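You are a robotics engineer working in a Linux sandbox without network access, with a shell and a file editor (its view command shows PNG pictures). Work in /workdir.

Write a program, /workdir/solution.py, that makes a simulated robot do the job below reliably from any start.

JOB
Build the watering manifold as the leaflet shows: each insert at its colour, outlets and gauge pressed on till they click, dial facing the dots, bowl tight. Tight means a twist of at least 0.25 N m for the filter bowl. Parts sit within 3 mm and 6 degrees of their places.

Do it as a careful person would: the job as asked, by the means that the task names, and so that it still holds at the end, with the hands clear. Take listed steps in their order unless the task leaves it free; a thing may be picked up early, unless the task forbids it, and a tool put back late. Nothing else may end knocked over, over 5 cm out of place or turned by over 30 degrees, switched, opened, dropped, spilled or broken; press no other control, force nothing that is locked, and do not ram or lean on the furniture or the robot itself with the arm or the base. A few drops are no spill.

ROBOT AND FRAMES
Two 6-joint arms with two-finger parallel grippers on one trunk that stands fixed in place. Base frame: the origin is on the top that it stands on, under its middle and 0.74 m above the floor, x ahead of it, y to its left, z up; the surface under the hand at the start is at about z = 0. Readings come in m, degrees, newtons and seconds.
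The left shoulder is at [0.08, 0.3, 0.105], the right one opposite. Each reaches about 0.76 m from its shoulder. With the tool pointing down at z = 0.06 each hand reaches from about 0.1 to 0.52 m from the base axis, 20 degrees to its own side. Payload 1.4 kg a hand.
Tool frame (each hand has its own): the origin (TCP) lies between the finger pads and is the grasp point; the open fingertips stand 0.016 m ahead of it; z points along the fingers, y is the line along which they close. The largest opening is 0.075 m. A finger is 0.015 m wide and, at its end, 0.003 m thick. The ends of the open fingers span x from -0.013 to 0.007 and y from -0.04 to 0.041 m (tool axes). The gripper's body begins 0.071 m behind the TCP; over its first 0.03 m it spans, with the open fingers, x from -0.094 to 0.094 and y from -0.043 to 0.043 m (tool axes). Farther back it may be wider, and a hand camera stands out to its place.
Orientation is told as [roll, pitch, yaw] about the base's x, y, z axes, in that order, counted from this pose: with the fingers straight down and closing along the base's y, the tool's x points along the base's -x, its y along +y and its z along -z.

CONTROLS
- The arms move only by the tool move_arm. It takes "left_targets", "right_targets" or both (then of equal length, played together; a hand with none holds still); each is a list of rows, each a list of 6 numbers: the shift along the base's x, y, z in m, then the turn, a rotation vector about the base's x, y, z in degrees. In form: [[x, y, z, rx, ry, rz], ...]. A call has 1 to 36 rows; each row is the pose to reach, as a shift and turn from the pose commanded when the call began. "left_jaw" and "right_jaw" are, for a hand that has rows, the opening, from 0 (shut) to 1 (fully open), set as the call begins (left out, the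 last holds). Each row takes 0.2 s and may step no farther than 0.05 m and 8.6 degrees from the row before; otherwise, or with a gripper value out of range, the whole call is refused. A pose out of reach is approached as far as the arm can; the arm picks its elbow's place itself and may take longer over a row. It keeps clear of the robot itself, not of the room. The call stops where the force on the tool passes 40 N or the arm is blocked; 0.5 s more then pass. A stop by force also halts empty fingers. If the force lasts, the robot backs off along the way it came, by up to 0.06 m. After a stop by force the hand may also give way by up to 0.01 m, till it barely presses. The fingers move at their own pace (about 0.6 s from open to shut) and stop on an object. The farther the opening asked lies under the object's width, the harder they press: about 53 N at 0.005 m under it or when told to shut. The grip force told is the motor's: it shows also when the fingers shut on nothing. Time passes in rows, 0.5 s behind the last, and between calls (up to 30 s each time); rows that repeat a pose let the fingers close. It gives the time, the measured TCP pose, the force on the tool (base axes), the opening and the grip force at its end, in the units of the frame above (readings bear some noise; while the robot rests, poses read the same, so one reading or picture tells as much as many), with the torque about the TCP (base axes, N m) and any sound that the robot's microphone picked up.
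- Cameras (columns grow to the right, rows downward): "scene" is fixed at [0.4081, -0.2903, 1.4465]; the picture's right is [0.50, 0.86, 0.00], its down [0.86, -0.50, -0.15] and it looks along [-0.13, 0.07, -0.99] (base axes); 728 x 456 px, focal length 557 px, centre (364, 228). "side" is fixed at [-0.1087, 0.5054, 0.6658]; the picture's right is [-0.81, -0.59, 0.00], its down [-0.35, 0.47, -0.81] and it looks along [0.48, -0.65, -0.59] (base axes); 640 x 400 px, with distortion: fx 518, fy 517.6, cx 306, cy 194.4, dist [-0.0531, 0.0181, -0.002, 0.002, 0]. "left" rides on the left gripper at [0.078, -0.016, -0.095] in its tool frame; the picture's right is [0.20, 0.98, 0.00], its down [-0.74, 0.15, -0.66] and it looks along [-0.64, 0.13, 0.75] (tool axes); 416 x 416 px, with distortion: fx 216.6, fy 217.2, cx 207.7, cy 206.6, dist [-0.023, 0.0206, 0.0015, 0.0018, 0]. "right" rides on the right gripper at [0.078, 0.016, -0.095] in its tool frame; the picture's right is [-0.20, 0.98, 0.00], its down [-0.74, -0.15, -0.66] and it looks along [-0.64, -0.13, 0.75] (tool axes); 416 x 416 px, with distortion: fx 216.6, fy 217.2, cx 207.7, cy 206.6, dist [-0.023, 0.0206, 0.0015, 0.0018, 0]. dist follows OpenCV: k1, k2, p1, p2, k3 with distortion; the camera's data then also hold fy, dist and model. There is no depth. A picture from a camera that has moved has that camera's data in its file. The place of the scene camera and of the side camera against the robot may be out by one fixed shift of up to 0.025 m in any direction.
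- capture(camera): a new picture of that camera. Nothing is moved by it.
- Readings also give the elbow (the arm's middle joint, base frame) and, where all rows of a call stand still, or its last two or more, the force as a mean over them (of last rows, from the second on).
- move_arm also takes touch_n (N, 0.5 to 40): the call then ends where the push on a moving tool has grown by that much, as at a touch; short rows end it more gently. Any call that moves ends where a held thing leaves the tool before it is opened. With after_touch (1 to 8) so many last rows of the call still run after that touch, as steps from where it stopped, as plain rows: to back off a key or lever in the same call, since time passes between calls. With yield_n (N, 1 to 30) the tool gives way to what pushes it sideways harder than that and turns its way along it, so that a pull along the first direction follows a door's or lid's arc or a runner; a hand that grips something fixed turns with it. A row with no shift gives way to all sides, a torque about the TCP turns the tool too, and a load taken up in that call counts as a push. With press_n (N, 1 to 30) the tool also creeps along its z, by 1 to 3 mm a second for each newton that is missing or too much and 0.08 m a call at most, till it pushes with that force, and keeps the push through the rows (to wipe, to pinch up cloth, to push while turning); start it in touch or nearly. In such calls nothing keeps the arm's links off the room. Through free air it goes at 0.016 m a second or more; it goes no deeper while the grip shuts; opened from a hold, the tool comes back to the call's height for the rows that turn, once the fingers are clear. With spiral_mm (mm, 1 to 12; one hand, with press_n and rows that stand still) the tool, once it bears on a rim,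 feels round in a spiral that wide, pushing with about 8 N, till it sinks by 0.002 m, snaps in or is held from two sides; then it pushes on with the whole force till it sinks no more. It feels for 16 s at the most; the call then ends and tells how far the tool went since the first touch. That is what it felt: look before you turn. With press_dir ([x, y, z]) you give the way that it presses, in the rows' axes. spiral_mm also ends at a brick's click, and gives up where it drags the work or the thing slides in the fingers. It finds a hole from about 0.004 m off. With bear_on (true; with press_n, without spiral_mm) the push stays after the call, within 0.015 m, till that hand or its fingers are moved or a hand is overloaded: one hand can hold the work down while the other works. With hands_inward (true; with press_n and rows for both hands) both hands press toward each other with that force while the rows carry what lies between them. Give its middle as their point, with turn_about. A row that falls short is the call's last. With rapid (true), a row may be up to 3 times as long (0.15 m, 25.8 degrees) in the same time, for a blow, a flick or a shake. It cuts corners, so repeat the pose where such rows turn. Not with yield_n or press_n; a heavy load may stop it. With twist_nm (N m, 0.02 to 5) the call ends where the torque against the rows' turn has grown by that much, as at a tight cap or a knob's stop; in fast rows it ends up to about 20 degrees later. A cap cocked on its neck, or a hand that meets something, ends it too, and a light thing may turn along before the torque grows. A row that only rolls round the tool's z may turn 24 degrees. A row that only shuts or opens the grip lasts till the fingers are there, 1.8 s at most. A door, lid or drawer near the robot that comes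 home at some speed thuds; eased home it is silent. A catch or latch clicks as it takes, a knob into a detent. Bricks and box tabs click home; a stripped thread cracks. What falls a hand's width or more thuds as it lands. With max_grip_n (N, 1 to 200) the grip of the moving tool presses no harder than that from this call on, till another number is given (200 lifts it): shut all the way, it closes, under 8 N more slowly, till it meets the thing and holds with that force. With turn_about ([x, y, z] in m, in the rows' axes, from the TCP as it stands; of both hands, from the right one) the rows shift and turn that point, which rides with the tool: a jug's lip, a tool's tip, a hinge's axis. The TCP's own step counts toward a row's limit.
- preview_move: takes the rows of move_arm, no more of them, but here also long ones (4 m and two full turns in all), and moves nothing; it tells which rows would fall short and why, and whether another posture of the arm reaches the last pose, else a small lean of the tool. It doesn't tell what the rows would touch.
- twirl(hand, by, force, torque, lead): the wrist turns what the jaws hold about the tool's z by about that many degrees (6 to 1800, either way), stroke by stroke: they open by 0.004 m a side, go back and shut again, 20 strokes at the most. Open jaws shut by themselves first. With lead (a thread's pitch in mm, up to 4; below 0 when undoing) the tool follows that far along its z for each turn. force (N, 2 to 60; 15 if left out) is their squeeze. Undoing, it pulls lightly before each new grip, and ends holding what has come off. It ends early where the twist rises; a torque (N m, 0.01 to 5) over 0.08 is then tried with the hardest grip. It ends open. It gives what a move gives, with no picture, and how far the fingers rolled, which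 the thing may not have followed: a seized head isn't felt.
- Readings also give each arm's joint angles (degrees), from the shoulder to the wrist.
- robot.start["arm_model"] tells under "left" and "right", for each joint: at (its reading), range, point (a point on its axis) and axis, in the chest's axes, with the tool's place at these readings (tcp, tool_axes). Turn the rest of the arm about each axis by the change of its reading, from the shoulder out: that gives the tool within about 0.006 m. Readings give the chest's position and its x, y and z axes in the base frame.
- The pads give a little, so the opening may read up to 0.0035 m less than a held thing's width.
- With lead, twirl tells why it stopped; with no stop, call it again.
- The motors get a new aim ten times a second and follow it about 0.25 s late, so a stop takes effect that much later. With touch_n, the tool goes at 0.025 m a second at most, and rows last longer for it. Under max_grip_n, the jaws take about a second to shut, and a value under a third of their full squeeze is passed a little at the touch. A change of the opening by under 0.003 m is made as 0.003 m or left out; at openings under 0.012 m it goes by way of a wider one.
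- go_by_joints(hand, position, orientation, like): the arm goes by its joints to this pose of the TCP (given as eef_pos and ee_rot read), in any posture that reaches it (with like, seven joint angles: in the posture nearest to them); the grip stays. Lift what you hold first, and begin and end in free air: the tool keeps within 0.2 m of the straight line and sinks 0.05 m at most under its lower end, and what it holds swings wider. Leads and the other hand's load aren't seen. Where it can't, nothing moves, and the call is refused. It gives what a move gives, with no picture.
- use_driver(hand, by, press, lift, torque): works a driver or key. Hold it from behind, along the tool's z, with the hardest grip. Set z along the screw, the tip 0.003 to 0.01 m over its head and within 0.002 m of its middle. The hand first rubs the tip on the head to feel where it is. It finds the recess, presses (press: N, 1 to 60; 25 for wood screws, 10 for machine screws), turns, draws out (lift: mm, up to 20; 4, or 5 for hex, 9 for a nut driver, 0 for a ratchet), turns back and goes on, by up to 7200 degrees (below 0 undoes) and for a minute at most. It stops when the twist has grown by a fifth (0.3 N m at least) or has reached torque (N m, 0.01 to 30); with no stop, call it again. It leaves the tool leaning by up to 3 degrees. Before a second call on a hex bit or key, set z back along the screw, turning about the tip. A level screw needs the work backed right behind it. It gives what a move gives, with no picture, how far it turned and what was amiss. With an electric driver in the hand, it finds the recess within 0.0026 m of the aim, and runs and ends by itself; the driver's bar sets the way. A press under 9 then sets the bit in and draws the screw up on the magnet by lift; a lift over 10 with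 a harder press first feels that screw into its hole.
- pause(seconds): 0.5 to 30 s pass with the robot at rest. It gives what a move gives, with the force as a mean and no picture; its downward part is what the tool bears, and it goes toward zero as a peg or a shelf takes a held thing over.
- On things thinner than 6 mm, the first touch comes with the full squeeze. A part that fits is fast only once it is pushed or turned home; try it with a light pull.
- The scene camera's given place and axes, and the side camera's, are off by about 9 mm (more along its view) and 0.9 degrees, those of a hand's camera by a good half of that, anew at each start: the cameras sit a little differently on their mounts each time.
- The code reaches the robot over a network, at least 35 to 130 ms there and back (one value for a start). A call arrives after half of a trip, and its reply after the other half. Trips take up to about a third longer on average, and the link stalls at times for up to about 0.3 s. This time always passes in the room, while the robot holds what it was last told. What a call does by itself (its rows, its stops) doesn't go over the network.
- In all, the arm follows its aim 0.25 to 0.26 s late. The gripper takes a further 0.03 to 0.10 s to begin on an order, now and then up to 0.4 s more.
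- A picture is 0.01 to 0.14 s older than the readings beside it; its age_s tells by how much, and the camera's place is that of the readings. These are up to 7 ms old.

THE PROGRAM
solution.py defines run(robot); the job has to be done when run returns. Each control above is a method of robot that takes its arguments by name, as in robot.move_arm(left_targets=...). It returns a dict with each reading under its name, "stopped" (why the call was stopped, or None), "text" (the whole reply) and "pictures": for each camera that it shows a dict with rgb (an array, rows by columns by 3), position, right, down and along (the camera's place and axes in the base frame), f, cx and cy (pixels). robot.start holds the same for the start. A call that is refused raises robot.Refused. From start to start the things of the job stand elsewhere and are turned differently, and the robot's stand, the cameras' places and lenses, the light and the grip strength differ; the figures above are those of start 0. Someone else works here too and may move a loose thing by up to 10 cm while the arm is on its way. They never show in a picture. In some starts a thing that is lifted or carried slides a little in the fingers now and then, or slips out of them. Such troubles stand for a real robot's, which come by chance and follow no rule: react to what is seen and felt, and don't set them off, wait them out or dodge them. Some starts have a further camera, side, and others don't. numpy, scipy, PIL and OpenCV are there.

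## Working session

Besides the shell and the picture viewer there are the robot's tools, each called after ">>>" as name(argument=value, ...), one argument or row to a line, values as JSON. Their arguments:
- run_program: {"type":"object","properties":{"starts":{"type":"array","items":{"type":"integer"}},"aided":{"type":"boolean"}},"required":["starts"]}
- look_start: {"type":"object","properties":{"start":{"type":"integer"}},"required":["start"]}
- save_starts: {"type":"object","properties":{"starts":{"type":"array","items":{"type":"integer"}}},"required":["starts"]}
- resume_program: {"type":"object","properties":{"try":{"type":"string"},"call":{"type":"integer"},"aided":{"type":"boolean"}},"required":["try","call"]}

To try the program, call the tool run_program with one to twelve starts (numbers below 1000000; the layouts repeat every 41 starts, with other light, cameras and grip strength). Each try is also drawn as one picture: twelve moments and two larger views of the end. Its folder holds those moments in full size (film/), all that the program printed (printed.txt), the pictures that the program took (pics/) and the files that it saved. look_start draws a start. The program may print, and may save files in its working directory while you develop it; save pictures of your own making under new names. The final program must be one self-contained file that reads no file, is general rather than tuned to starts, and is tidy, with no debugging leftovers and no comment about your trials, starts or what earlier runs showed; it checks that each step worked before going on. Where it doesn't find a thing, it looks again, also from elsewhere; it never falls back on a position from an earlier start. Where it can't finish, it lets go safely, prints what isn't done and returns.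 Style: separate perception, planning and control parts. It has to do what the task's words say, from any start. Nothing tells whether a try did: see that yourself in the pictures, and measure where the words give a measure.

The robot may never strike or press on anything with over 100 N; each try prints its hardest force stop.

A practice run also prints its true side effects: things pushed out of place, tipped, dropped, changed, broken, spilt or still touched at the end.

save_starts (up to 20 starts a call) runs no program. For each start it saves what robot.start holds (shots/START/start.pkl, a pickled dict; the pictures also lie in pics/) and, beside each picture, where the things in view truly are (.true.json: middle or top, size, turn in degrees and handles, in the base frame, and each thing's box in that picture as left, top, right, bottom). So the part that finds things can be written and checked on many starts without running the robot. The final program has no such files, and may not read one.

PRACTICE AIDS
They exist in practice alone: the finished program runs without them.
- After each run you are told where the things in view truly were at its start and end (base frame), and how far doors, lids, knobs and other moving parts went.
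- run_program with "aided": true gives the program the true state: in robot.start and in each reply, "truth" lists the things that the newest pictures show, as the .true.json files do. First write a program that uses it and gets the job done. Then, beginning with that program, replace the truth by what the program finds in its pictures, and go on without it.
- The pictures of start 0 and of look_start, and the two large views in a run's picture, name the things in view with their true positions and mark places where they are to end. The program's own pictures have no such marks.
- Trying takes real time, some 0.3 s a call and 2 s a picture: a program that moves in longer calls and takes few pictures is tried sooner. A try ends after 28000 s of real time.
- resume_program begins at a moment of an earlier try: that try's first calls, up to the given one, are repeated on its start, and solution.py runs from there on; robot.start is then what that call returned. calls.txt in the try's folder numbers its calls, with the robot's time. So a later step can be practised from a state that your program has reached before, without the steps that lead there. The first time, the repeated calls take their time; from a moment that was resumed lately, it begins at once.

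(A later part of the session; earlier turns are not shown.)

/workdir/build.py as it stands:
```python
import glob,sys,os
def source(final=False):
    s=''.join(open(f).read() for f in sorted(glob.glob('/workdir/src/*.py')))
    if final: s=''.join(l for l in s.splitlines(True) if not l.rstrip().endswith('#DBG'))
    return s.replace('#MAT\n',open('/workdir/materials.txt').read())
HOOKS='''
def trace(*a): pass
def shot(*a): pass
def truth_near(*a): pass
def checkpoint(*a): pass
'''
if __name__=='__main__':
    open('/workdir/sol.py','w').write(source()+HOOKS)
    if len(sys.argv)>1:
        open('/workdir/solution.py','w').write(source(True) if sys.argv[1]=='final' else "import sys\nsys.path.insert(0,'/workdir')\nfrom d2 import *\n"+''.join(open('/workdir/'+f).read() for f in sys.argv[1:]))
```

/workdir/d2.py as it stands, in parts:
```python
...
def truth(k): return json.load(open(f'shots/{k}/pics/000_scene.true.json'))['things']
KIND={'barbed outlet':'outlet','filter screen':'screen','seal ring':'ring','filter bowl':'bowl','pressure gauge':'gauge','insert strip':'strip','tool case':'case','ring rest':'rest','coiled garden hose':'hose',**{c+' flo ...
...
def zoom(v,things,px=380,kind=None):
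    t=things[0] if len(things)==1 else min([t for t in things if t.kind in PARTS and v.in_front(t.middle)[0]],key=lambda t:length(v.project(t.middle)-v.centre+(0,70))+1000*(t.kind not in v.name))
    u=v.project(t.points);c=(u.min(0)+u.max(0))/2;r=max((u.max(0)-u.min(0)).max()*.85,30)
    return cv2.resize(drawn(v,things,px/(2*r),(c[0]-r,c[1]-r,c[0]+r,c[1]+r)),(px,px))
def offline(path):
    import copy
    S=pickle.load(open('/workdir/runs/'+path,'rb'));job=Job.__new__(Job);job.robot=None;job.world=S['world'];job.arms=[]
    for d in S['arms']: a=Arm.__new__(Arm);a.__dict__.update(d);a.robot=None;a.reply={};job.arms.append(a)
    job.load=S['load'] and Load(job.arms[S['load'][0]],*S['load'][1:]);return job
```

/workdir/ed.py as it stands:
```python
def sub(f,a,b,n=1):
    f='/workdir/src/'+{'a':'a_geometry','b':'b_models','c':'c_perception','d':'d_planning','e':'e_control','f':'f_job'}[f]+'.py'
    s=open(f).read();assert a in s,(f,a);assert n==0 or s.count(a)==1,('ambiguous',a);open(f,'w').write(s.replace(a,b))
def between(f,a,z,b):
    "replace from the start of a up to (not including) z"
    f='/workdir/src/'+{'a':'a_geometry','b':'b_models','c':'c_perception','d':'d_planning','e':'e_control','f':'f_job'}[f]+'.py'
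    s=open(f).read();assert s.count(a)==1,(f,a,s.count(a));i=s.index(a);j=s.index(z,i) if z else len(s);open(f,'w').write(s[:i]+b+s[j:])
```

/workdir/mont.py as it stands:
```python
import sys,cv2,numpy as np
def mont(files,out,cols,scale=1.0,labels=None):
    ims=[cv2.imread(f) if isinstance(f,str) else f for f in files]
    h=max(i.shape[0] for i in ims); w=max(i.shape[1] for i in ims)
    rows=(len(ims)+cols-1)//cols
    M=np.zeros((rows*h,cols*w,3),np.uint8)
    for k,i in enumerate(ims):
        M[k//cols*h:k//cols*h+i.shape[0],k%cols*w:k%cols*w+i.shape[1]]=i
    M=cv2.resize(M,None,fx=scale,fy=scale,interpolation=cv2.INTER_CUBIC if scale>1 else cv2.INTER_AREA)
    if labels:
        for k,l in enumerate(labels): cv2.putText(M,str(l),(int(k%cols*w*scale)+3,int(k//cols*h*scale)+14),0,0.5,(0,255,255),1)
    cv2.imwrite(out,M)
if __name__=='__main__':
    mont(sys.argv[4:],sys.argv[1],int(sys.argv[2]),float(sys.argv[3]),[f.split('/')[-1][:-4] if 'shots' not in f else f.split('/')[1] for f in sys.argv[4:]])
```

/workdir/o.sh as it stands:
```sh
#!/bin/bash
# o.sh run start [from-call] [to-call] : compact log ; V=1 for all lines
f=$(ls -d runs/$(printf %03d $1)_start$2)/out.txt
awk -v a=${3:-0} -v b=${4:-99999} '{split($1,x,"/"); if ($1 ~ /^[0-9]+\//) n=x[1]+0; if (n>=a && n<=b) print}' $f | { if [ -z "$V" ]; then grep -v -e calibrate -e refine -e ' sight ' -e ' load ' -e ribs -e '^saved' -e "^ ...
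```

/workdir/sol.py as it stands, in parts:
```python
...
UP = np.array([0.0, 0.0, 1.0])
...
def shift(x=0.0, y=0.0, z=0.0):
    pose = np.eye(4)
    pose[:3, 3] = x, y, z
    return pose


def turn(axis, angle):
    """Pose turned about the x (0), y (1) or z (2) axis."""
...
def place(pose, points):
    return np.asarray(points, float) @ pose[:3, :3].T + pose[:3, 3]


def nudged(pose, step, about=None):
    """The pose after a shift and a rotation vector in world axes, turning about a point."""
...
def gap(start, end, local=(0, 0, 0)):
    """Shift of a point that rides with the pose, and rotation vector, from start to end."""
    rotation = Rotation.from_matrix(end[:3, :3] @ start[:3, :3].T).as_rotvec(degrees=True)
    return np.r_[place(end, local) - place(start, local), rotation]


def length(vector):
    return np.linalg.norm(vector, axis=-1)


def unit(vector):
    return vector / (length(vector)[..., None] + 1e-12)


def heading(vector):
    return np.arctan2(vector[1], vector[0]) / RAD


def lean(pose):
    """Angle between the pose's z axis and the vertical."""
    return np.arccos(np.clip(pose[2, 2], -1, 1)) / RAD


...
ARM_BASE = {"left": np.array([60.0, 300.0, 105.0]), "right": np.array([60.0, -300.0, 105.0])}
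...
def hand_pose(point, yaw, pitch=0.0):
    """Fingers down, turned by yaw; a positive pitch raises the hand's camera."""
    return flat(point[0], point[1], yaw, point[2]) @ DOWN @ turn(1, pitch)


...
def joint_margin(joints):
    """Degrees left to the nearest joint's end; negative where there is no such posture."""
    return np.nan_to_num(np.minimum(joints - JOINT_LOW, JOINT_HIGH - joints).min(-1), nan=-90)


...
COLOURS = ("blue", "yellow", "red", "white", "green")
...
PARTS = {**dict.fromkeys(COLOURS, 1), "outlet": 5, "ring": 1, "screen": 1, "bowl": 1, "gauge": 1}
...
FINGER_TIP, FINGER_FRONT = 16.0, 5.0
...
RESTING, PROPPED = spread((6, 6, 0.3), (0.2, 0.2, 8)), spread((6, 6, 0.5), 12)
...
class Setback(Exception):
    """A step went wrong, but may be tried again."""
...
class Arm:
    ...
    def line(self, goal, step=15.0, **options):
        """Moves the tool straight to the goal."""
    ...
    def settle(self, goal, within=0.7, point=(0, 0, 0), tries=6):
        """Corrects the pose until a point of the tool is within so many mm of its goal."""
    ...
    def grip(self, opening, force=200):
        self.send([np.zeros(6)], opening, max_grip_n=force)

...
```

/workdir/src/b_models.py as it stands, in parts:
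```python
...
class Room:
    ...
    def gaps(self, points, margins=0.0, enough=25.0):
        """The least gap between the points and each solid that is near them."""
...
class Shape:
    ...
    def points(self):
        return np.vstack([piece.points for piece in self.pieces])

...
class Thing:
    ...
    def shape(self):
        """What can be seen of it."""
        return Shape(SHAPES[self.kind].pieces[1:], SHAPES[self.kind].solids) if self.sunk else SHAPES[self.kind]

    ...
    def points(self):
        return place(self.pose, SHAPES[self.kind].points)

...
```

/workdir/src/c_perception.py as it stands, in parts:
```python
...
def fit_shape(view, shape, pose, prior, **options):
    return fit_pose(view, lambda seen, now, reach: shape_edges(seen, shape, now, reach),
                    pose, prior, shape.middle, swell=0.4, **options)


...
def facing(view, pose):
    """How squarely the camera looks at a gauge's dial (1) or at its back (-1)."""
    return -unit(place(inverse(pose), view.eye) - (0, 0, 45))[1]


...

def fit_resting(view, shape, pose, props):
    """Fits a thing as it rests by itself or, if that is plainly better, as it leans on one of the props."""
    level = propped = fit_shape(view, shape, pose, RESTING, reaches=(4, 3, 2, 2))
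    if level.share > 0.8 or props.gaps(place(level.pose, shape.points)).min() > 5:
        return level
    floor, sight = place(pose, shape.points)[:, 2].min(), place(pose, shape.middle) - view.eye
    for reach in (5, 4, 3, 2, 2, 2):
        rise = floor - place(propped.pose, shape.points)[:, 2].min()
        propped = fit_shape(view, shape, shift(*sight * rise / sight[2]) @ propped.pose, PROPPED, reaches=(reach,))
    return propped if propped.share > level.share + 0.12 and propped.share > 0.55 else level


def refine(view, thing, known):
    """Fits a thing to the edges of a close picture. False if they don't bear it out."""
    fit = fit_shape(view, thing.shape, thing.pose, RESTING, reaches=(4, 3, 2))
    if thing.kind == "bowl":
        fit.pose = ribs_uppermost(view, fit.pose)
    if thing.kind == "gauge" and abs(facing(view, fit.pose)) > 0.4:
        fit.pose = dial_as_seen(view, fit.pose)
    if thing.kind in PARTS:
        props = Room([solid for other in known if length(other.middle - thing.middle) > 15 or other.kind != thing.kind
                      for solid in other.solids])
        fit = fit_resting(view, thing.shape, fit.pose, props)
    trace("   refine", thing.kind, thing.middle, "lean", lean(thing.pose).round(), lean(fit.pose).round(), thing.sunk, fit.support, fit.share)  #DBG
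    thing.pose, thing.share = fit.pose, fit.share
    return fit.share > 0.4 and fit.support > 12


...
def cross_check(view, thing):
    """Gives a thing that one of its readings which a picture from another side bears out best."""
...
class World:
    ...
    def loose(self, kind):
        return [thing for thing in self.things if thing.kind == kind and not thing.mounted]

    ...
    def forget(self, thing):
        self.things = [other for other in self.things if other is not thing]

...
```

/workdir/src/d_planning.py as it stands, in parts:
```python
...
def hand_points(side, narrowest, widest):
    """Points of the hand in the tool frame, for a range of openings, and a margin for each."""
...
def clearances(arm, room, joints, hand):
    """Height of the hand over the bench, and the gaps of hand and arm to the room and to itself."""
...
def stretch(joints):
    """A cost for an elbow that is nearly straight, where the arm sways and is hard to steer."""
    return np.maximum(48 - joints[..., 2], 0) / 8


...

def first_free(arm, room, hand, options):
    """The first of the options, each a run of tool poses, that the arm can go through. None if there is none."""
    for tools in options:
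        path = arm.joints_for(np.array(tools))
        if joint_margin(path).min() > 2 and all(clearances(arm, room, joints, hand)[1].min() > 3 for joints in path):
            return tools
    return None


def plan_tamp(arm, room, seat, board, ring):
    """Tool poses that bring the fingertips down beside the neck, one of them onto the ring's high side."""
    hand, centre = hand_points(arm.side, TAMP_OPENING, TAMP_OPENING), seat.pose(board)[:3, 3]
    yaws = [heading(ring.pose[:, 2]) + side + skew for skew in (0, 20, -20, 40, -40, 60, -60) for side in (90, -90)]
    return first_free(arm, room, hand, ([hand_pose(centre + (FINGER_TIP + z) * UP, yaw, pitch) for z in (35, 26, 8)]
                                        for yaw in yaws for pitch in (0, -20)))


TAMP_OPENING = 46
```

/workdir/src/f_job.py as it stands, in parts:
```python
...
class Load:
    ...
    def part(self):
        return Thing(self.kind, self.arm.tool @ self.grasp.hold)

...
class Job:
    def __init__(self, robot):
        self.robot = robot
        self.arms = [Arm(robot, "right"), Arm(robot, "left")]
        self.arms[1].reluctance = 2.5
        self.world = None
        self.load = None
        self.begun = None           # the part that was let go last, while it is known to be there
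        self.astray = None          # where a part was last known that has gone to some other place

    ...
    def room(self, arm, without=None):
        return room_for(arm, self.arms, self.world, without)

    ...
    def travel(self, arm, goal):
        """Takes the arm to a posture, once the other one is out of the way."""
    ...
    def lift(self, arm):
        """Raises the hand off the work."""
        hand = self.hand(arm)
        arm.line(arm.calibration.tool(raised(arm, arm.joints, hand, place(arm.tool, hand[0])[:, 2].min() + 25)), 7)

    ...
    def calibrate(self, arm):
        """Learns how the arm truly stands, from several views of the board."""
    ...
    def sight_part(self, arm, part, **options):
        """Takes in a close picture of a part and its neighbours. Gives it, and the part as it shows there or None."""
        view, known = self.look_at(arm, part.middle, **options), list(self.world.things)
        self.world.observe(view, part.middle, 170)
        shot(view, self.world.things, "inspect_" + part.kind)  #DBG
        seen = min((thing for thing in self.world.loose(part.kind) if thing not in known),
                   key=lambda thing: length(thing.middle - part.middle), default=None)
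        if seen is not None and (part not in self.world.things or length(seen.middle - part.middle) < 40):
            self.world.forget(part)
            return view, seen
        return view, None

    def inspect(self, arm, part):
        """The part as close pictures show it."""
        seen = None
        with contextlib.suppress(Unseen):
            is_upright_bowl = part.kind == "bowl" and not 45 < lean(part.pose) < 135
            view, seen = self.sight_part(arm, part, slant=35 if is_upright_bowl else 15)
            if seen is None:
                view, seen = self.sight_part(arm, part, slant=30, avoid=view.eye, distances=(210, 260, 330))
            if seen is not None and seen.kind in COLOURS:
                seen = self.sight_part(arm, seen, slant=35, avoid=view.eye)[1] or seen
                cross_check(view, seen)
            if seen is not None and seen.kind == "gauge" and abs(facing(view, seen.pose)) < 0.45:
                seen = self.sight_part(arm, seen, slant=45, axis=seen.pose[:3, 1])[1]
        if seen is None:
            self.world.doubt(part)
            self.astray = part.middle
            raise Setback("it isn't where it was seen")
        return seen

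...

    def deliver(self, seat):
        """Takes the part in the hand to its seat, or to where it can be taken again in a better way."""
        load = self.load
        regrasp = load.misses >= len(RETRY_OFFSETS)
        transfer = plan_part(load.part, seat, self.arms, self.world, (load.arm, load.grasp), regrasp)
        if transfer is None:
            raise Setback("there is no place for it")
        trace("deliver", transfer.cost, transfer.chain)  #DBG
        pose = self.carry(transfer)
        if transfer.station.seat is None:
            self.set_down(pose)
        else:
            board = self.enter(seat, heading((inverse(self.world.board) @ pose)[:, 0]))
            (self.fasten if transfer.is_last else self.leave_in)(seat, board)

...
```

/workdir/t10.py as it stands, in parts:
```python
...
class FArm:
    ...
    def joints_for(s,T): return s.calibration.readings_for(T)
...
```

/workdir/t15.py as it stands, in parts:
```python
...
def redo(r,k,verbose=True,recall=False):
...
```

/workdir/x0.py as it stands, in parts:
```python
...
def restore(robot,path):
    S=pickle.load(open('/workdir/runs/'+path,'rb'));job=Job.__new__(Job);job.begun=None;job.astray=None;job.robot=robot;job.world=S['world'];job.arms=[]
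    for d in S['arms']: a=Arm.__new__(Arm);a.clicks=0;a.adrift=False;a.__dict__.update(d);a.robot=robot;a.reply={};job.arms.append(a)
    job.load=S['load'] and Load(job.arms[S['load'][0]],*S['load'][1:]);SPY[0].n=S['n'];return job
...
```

View /workdir/v/a.png

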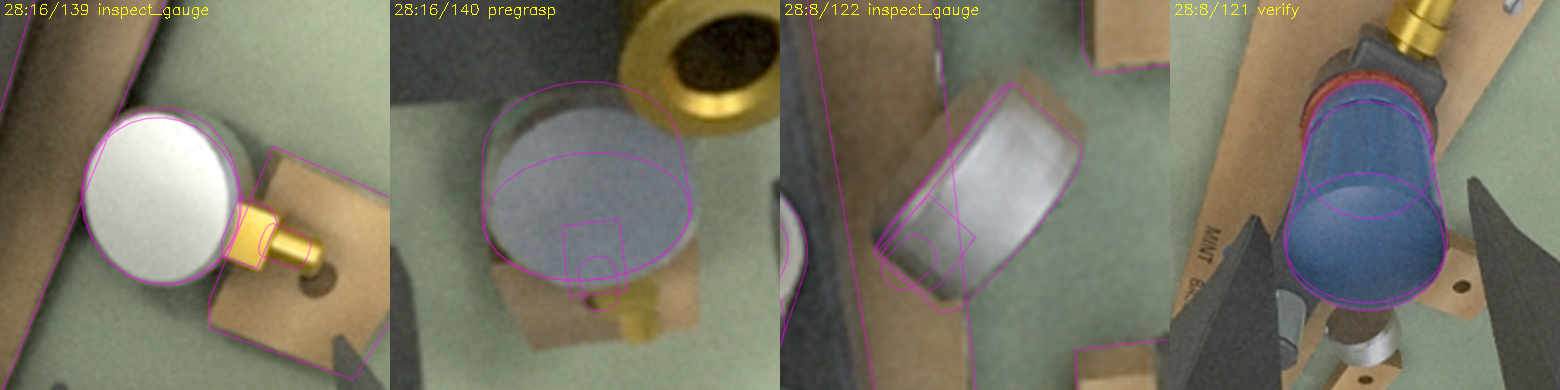

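```bash
cd /workdir; cat > cand.py <<'E'
# cand.py run:start/k [r]: all refined readings of the shot's kind
from t15 import *
ims=[];names=[]
for a in sys.argv[1:]:
    r,k=a.rstrip('r').split('/');seen=[];orig=sol.refine
    def rf(view,thing,known):
        p0=thing.pose;res=orig(view,thing,known);seen.append((Thing(thing.kind,p0,thing.sunk),thing));return res
    sol.refine=rf;v,w=redo(r,k,True,a[-1]=='r');sol.refine=orig
    for t0,t in seen:
        if t.kind in v.name: ims.append(zoom(v,[t],260));names.append('%s %d %.2f'%(a,lean(t.pose),t.share))
mont(ims[:24],'v/a.png',6,1,names[:24])
E
python3 cand.py 28:8/122r 28:8/123r 28:16/139r; python3 - <<'E'
from d2 import *
for k in range(41):
    g=[t for t in truth(k) if t['name']=='pressure gauge']
    if g and g[0]['tilt']!=90: print(k,g[0]['centre'],g[0]['tilt'],g[0]['yaw'],end=' | ')
E
```

```text
28:8 p122_inspect_gauge 0.9s
   refine gauge [ 371.11 -267.08   33.35] lean 0 0 False 31 0.307
   dial -0.961 0.025735782
   refine gauge [ 368.76 -285.7     9.8 ] lean 90 90 False 20 0.196
   dial -0.961 0.031118635
   refine gauge [ 364.23 -279.74   21.8 ] lean 90 90 False 17.4 0.161
   refine gauge [ 380.19 -267.42   17.33] lean 67 67 False 55 0.451
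   refine gauge [ 369.86 -275.09   29.24] lean 47 47 False 37.8 0.572
   refine gauge [ 369.86 -275.09   29.24] lean 47 47 False 37.8 0.572
   -> [(array([ 367., -278.,   29.]), 47, np.float64(-0.1), np.float64(0.57))] [(array([ 393., -267.,   34.]), 0)]
28:8 p123_inspect_gauge 1.5s
   dial 0.714 0.011209764
   refine gauge [ 374.87 -268.19   33.35] lean 0 0 False 48.8 0.703
   dial 0.725 0.0127158575
   refine gauge [ 396.36 -281.29   17.33] lean 67 67 False 20.5 0.288
   dial -0.669 0.038807776
   refine gauge [ 394.25 -293.08    9.8 ] lean 90 90 False 17.1 0.208
   dial -0.699 0.010674058
   refine gauge [ 373.81 -265.8    33.46] lean 0 0 False 48.2 0.705
   -> [(array([ 375., -266.,   33.]), 0, np.float64(-0.0), np.float64(0.7))] [(array([ 393., -267.,   34.]), 0)]
28:16 p139_inspect_gauge 1.2s
   dial -0.974 0.003300221
   refine gauge [ 419.28 -224.77    9.8 ] lean 90 90 False 80.9 0.532
   refine gauge [ 414.23 -225.16   17.33] lean 67 67 False 24 0.14
   refine gauge [ 399.49 -218.86   33.35] lean 0 0 False 31 0.19
   dial -0.974 0.0033016044
   refine gauge [ 418.31 -225.12    9.75] lean 90 90 False 81.9 0.538
   dial -0.974 0.0033016044
   refine gauge [ 418.31 -225.12    9.75] lean 90 90 False 81.9 0.538
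   -> [(array([ 418., -226.,   10.]), 90, np.float64(1.0), np.float64(0.54))] [(array([ 419., -228.,   21.]), 112)]
0 [0.577, -0.207, 0.017] 67 86.0 | 5 [0.4, -0.104, 0.034] 0 79.0 | 8 [0.393, -0.267, 0.034] 0 43.0 | 9 [0.353, -0.207, 0.034] 0 -41.0 | 11 [0.351, -0.261, 0.034] 0 79.0 | 13 [0.397, -0.186, 0.019] 101 -148.0 | 20 [0.41, -0.151, 0.034] 0 -130.0 | 21 [0.393, -0.032, 0.034] 0 -133.0 | 23 [0.406, -0.034, 0.016] 100 -63.0 | 24 [0.401, -0.085, 0.034] 0 -140.0 | 26 [0.395, -0.152, 0.034] 0 157.0 | 29 [0.411, -0.146, 0.034] 0 -144.0 | 
```

View /workdir/v/a.png

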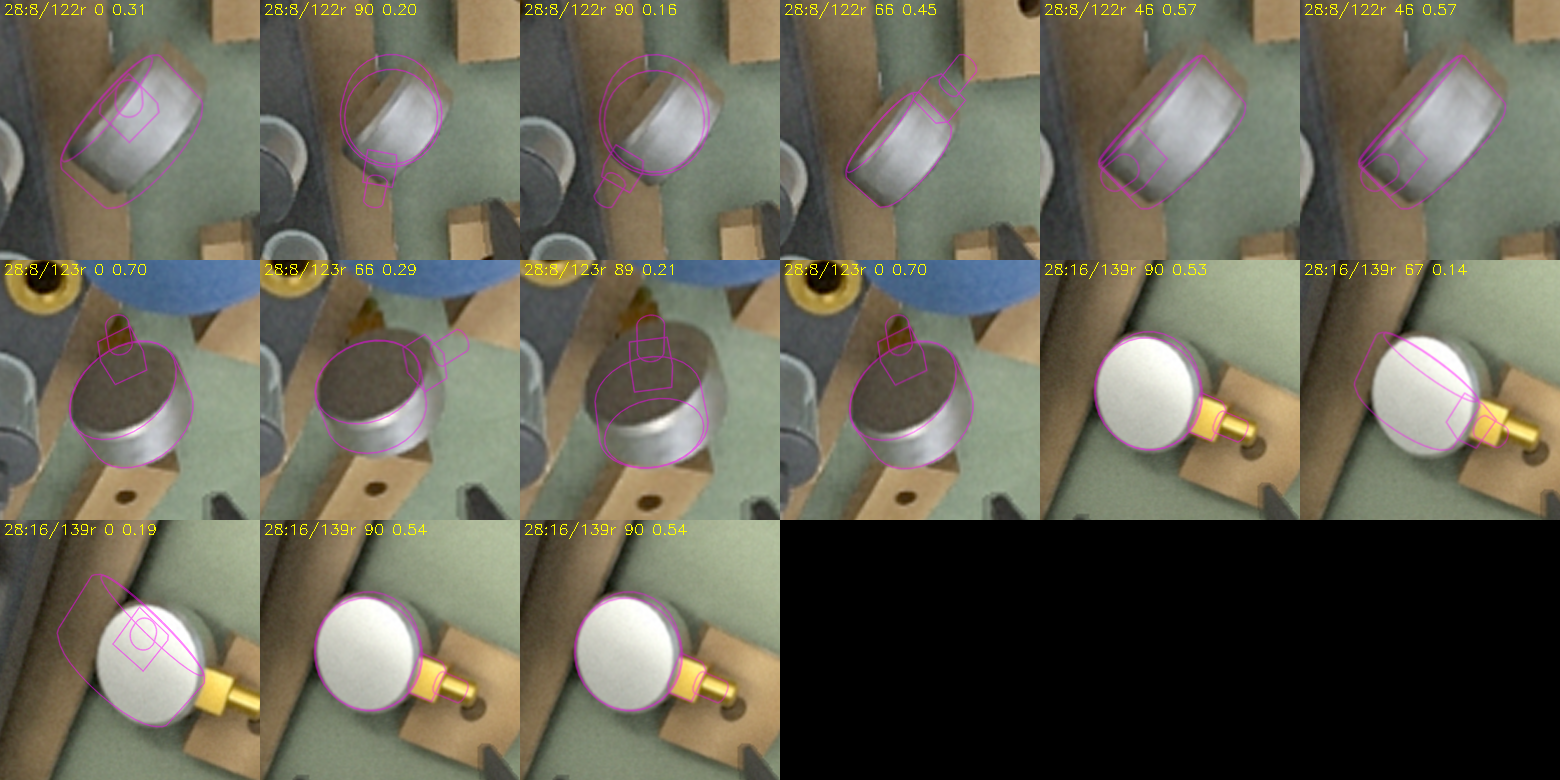

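```bash
cd /workdir; cat > /tmp/e.py <<'E'
from ed import *
between('c','def fit_resting(','def refine(','''def fit_propped(view, shape, pose, floor):
    """Fits a thing that may be tipped in any way, with its lowest point at the floor's height."""
    sight = place(pose, shape.middle) - view.eye
    for reach in (5, 4, 3, 2, 2, 2):
        rise = floor - place(pose, shape.points)[:, 2].min()
        fit = fit_shape(view, shape, shift(*sight * rise / sight[2]) @ pose, PROPPED, reaches=(reach,))
        pose = fit.pose
    return fit


def fit_resting(view, shape, pose, props):
    """Fits a thing as it rests by itself or, if that is plainly better, as it leans on one of the props."""
    level = fit_shape(view, shape, pose, RESTING, reaches=(4, 3, 2, 2))
    if not 0.25 < level.share < 0.8 or props.gaps(place(level.pose, shape.points)).min() > 5:
        return level
    floor, middle = place(pose, shape.points)[:, 2].min(), place(level.pose, shape.middle)
    tips = [np.zeros(3), *(20 * sign * np.cross(UP, level.pose[:3, 2]) for sign in (1, -1) if level.share < 0.62)]
    propped = max((fit_propped(view, shape, nudged(level.pose, np.r_[0, 0, 0, tip], middle), floor) for tip in tips),
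                  key=lambda fit: fit.share)
    return propped if propped.share > level.share + 0.12 and propped.share > 0.55 else level


''')
between('f','''        seen = None
        with contextlib.suppress(Unseen):''','''        if seen is None:
            self.world.doubt''','''        seen = None
        with contextlib.suppress(Unseen):
            is_upright_bowl = part.kind == "bowl" and not 45 < lean(part.pose) < 135
            view, seen = self.sight_part(arm, part, slant=35 if is_upright_bowl else 15, avoid=self.misled)
            self.misled = view.eye
            if seen is None:
                view, seen = self.sight_part(arm, part, slant=30, avoid=view.eye, distances=(210, 260, 330))
            if seen is not None and seen.kind in COLOURS:
                seen = self.sight_part(arm, seen, slant=35, avoid=view.eye)[1] or seen
                cross_check(view, seen)
            for _ in range(2):
                if seen is not None and seen.kind == "gauge" and (abs(facing(view, seen.pose)) < 0.45 or seen.share < 0.5):
                    view, again = self.sight_part(arm, seen, slant=45, avoid=view.eye, axis=seen.pose[:3, 1])
                    seen = again or seen
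''')
sub('f','''        self.astray = None          # where''','''        self.misled = None          # where the camera was for a part that then wasn't picked up
        self.astray = None          # where''')
sub('f','''        self.world.forget(part)
        self.load = load
''','''        self.world.forget(part)
        self.load, self.misled = load, None
''')
E
./py /tmp/e.py; python3 build.py; sed -i 's/job.begun=None;job.astray=None;/job.begun=job.astray=job.misled=None;/' x0.py; python3 t15.py 28:16/139 28:16/141 28:16/143 | grep -e '->' -e '^28'; ./o.sh 28 14 | tail -22 | head -12; python3 - <<'E'
from d2 import *
for k in range(41):
    for t in truth(k):
        if KIND.get(t['name']) in PARTS:
            c=np.array(t['centre'])*1000;r=min(length((c-b)[:2]) for b in ARM_BASE.values())
            if r>620 or r<150: print(k,KIND[t['name']],c,t['tilt'],t['yaw'],round(r))
E
```

```text
28:16 p139_inspect_gauge 1.1s
   -> [(array([ 419., -224.,   15.]), 105, np.float64(1.0), np.float64(0.67))] [(array([ 419., -228.,   21.]), 112)]
28:16 p141_inspect_gauge 0.6s
   -> [] [(array([ 419., -228.,   21.]), 112)]
28:16 p143_inspect_gauge 0.5s
   -> [] [(array([ 419., -228.,   21.]), 112)]
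602/817s push 16 [-0.5 -1.9 -9.1] 1.39 [-1.9 -1.2 17.]
610/828s verify outlet at the white dot [-0.1 0.5 -1.9 0.6 -0.9 3.1] 116 0.943 ((insert [425 42 58.] 1 15) (insert [475 42 58.] 1 17) (outlet [425 42 69.] 0 -86))
610/828s ===== outlet at the green dot
outlet at the green dot: the hand can't get at it
614/836s SETBACK the hand can't get at it
outlet at the green dot: the hand can't get at it
618/852s SETBACK the hand can't get at it
outlet at the green dot: the hand can't get at it
623/870s SETBACK the hand can't get at it
outlet at the green dot: the hand can't get at it
627/886s SETBACK the hand can't get at it
628/896s ===== outlet at the green dot
3 outlet [ 193. -357.   27.] 0 -62.0 145
7 screen [ 161. -209.   35.] 0 -97.0 136
13 outlet [ 160. -382.   15.] 90 -139.0 129
14 outlet [726.   7.  15.] 90 -100.0 728
14 outlet [644.  88.  15.] 90 -14.0 621
14 bowl [144. 186.  25.] 91 33.0 142
19 screen [ 122. -193.   35.] 0 44.0 124
19 outlet [ 674. -530.   15.] 90 156.0 656
22 screen [ 166. -220.   35.] 0 -112.0 133
30 screen [ 156. -236.   35.] 0 -15.0 115
38 screen [ 176. -280.   35.] 0 -138.0 118
```

View /workdir/shots/14/pics/000_scene.png

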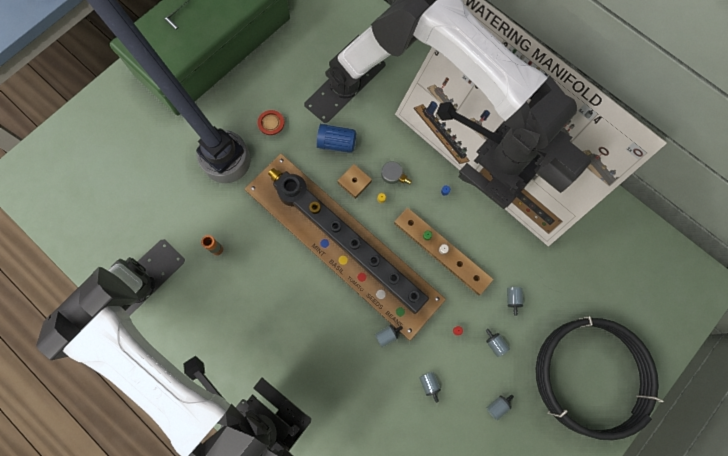

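```bash
cd /workdir; cat > /tmp/e.py <<'E'
from ed import *
between('d','def first_free(','def plan_tamp','''def first_free(arm, room, hand, options):
    """The first of the options, each a run of tool poses, that the arm can go through. None if there is none."""
    def is_clear(joints):
        height, gaps = clearances(arm, room, joints, hand)
        return height > 0 and gaps.min() > 3

    for tools in options:
        path = arm.joints_for(np.array(tools))
        if joint_margin(path).min() > 2 and stretch(path).max() < 3 and all(map(is_clear, path)):
            return tools
    return None


def plan_rake(arm, room, part):
    """Tool poses that lay the shut fingers, turned on their side, over a far part and draw it in."""
    outward = unit((part.middle - ARM_BASE[arm.side]) * (1, 1, 0))
    tip = np.r_[part.middle[:2], max(part.points[:, 2].max() - 10, 8)]
    options = []
    for beyond, pitch, roll in itertools.product((40, 32, 24, 16, 10), (-56, -62, -68), (90, -90)):
        tool = hand_pose(tip + beyond * outward, heading(outward), pitch) @ turn(2, roll) @ shift(z=-FINGER_TIP)
        options.append([shift(z=30) @ tool, tool, shift(*-(2 * beyond + 15) * outward) @ tool])
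    return first_free(arm, room, hand_points(arm.side, 0, 0), options)


''')
sub('f','''    def deliver(self, seat):''','''    def rake(self, part):
        """Draws a part nearer that lies too far off to be gripped."""
        for arm in sorted(self.arms, key=lambda arm: length(part.middle - ARM_BASE[arm.side])):
            is_far = length(part.middle - ARM_BASE[arm.side]) > 600
            tools = plan_rake(arm, self.room(arm, part), part) if is_far else None
            if tools is not None:
                self.calibrate(arm)
                arm.grip(0, 10)
                self.travel(arm, arm.joints_for(tools[0]))
                arm.settle(tools[0], 2, (0, 0, FINGER_TIP), 3)
                trace("rake", arm.side, part.middle, tools[1][:3, 3], gap(tools[0], arm.tool))  #DBG
                arm.line(tools[1], 5)
                arm.line(tools[2], 3)
                return self.lift(arm)
        raise Setback("the hand can't get at it")

    def deliver(self, seat):''')
sub('f','''        if transfer is None:
            raise Setback("the hand can't get at it")
        trace("fetch"''','''        if transfer is None:
            return self.rake(part)
        trace("fetch"''')
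E
./py /tmp/e.py; python3 build.py; cat t10.py; cat > /tmp/g.py <<'E'
from d2 import *
job=offline('028_start14/state_outlet_white_dot.pkl');w=job.world
for p in w.loose('outlet'):
    for a in job.arms:
        t=plan_rake(a,job.room(a,p),p);print(p.middle,a.side,length((p.middle-ARM_BASE[a.side])[:2]),t and (place(t[1],(0,0,16)),a.joints_for(t[1]),length((place(t[1],(0,0,16))-p.middle)[:2])))
E
./py /tmp/g.py
```

```text
# planner feasibility on truth-corrected worlds
from d2 import *
import sys
W=pickle.load(open('worlds.pkl','rb'))
class FArm:
    def __init__(s,side):
        s.side=side;s.calibration=Calibration(side,np.eye(4));s.reluctance=0 if side=='right' else 2.5;s.joints=s.waiting=folded(-30 if side=='right' else 0)
    def joints_for(s,T): return s.calibration.readings_for(T)
def one(k):
    w=W[k];arms=[FArm('right'),FArm('left')];out=[];t0=time.time()
    for seat in sum(leaflet_steps(),[]):
        parts=w.loose(seat.kind)
        if parts:
            plans=[(plan_part(p,seat,arms,w),p) for p in parts[:1]];tr,p=min(plans,key=lambda x:x[0].cost if x[0] else 999)
            if tr is None or tr.cost>7 or len(tr.chain)>1: out.append('%s:%s'%(seat.kind,'NONE@%s'%p.middle.round() if tr is None else '%.0f '%tr.cost+'>'.join('%s%d%s'%(a,t,'_' if l>45 else '') for a,t,l in tr.chain)))
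            w.things.remove(p)
        w.things.append(Thing(seat.kind,seat.pose(w.board),mounted=True))
    print(k,'%.0fs'%(time.time()-t0),' | '.join(out),flush=True)
if __name__=='__main__':
    from multiprocessing import Pool
    Pool(2).map(one,list(map(int,sys.argv[1:])) or range(41),1)
[738.65  -3.07  14.79] right 740.7631659584815 (array([760.63,   6.55,  19.63]), array([19.42, 79.02, 33.93,  0.14, -5.83, 92.94]), np.float64(23.99999999999996))
[738.65  -3.07  14.79] left 743.242172412588 (array([760.56, -12.85,  19.63]), array([-28.44,  75.03,  35.93,   5.19,  -4.3 ,  88.57]), np.float64(23.999999999999993))
```

```bash
cd /workdir; wc -l src/*.py; ls
```

```text
   168 src/a_geometry.py
   217 src/b_models.py
  1032 src/c_perception.py
   556 src/d_planning.py
   187 src/e_control.py
   596 src/f_job.py
  2756 total
__pycache__
ba.py
ba0.pkl
ba1.pkl
ba2.pkl
ba2.py
ba3.py
boards.pkl
build.py
cal.pkl
cand.py
close.pkl
d2.py
dev.py
ed.py
fing.pkl
fing.py
fing2.pkl
fing2.py
gauge.pkl
kin.py
km.py
lab.pkl
m.py
m2.py
m3.py
materials.txt
mont.py
o.sh
pics
play.py
py
runs
shots
sol.py
sol_t22.py
solution.py
src
src_bak28
start0
t1.py
t10.py
t11.py
t12.py
t13.py
t14.py
t15.py
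t16.py
t17.py
t18.py
t19.py
t2.py
t20.py
t21.py
t22.py
t3.py
t4.py
t5.py
t6.py
t7.py
t8.py
t9.py
tab.py
train.py
v
why.py
worlds.pkl
x0.py
x1.py
x2.py
x3.py
x4.py
x5.py
x6.py
x7.py
x8.py
x9.py
xa.py
xb.py
xlib.py
```

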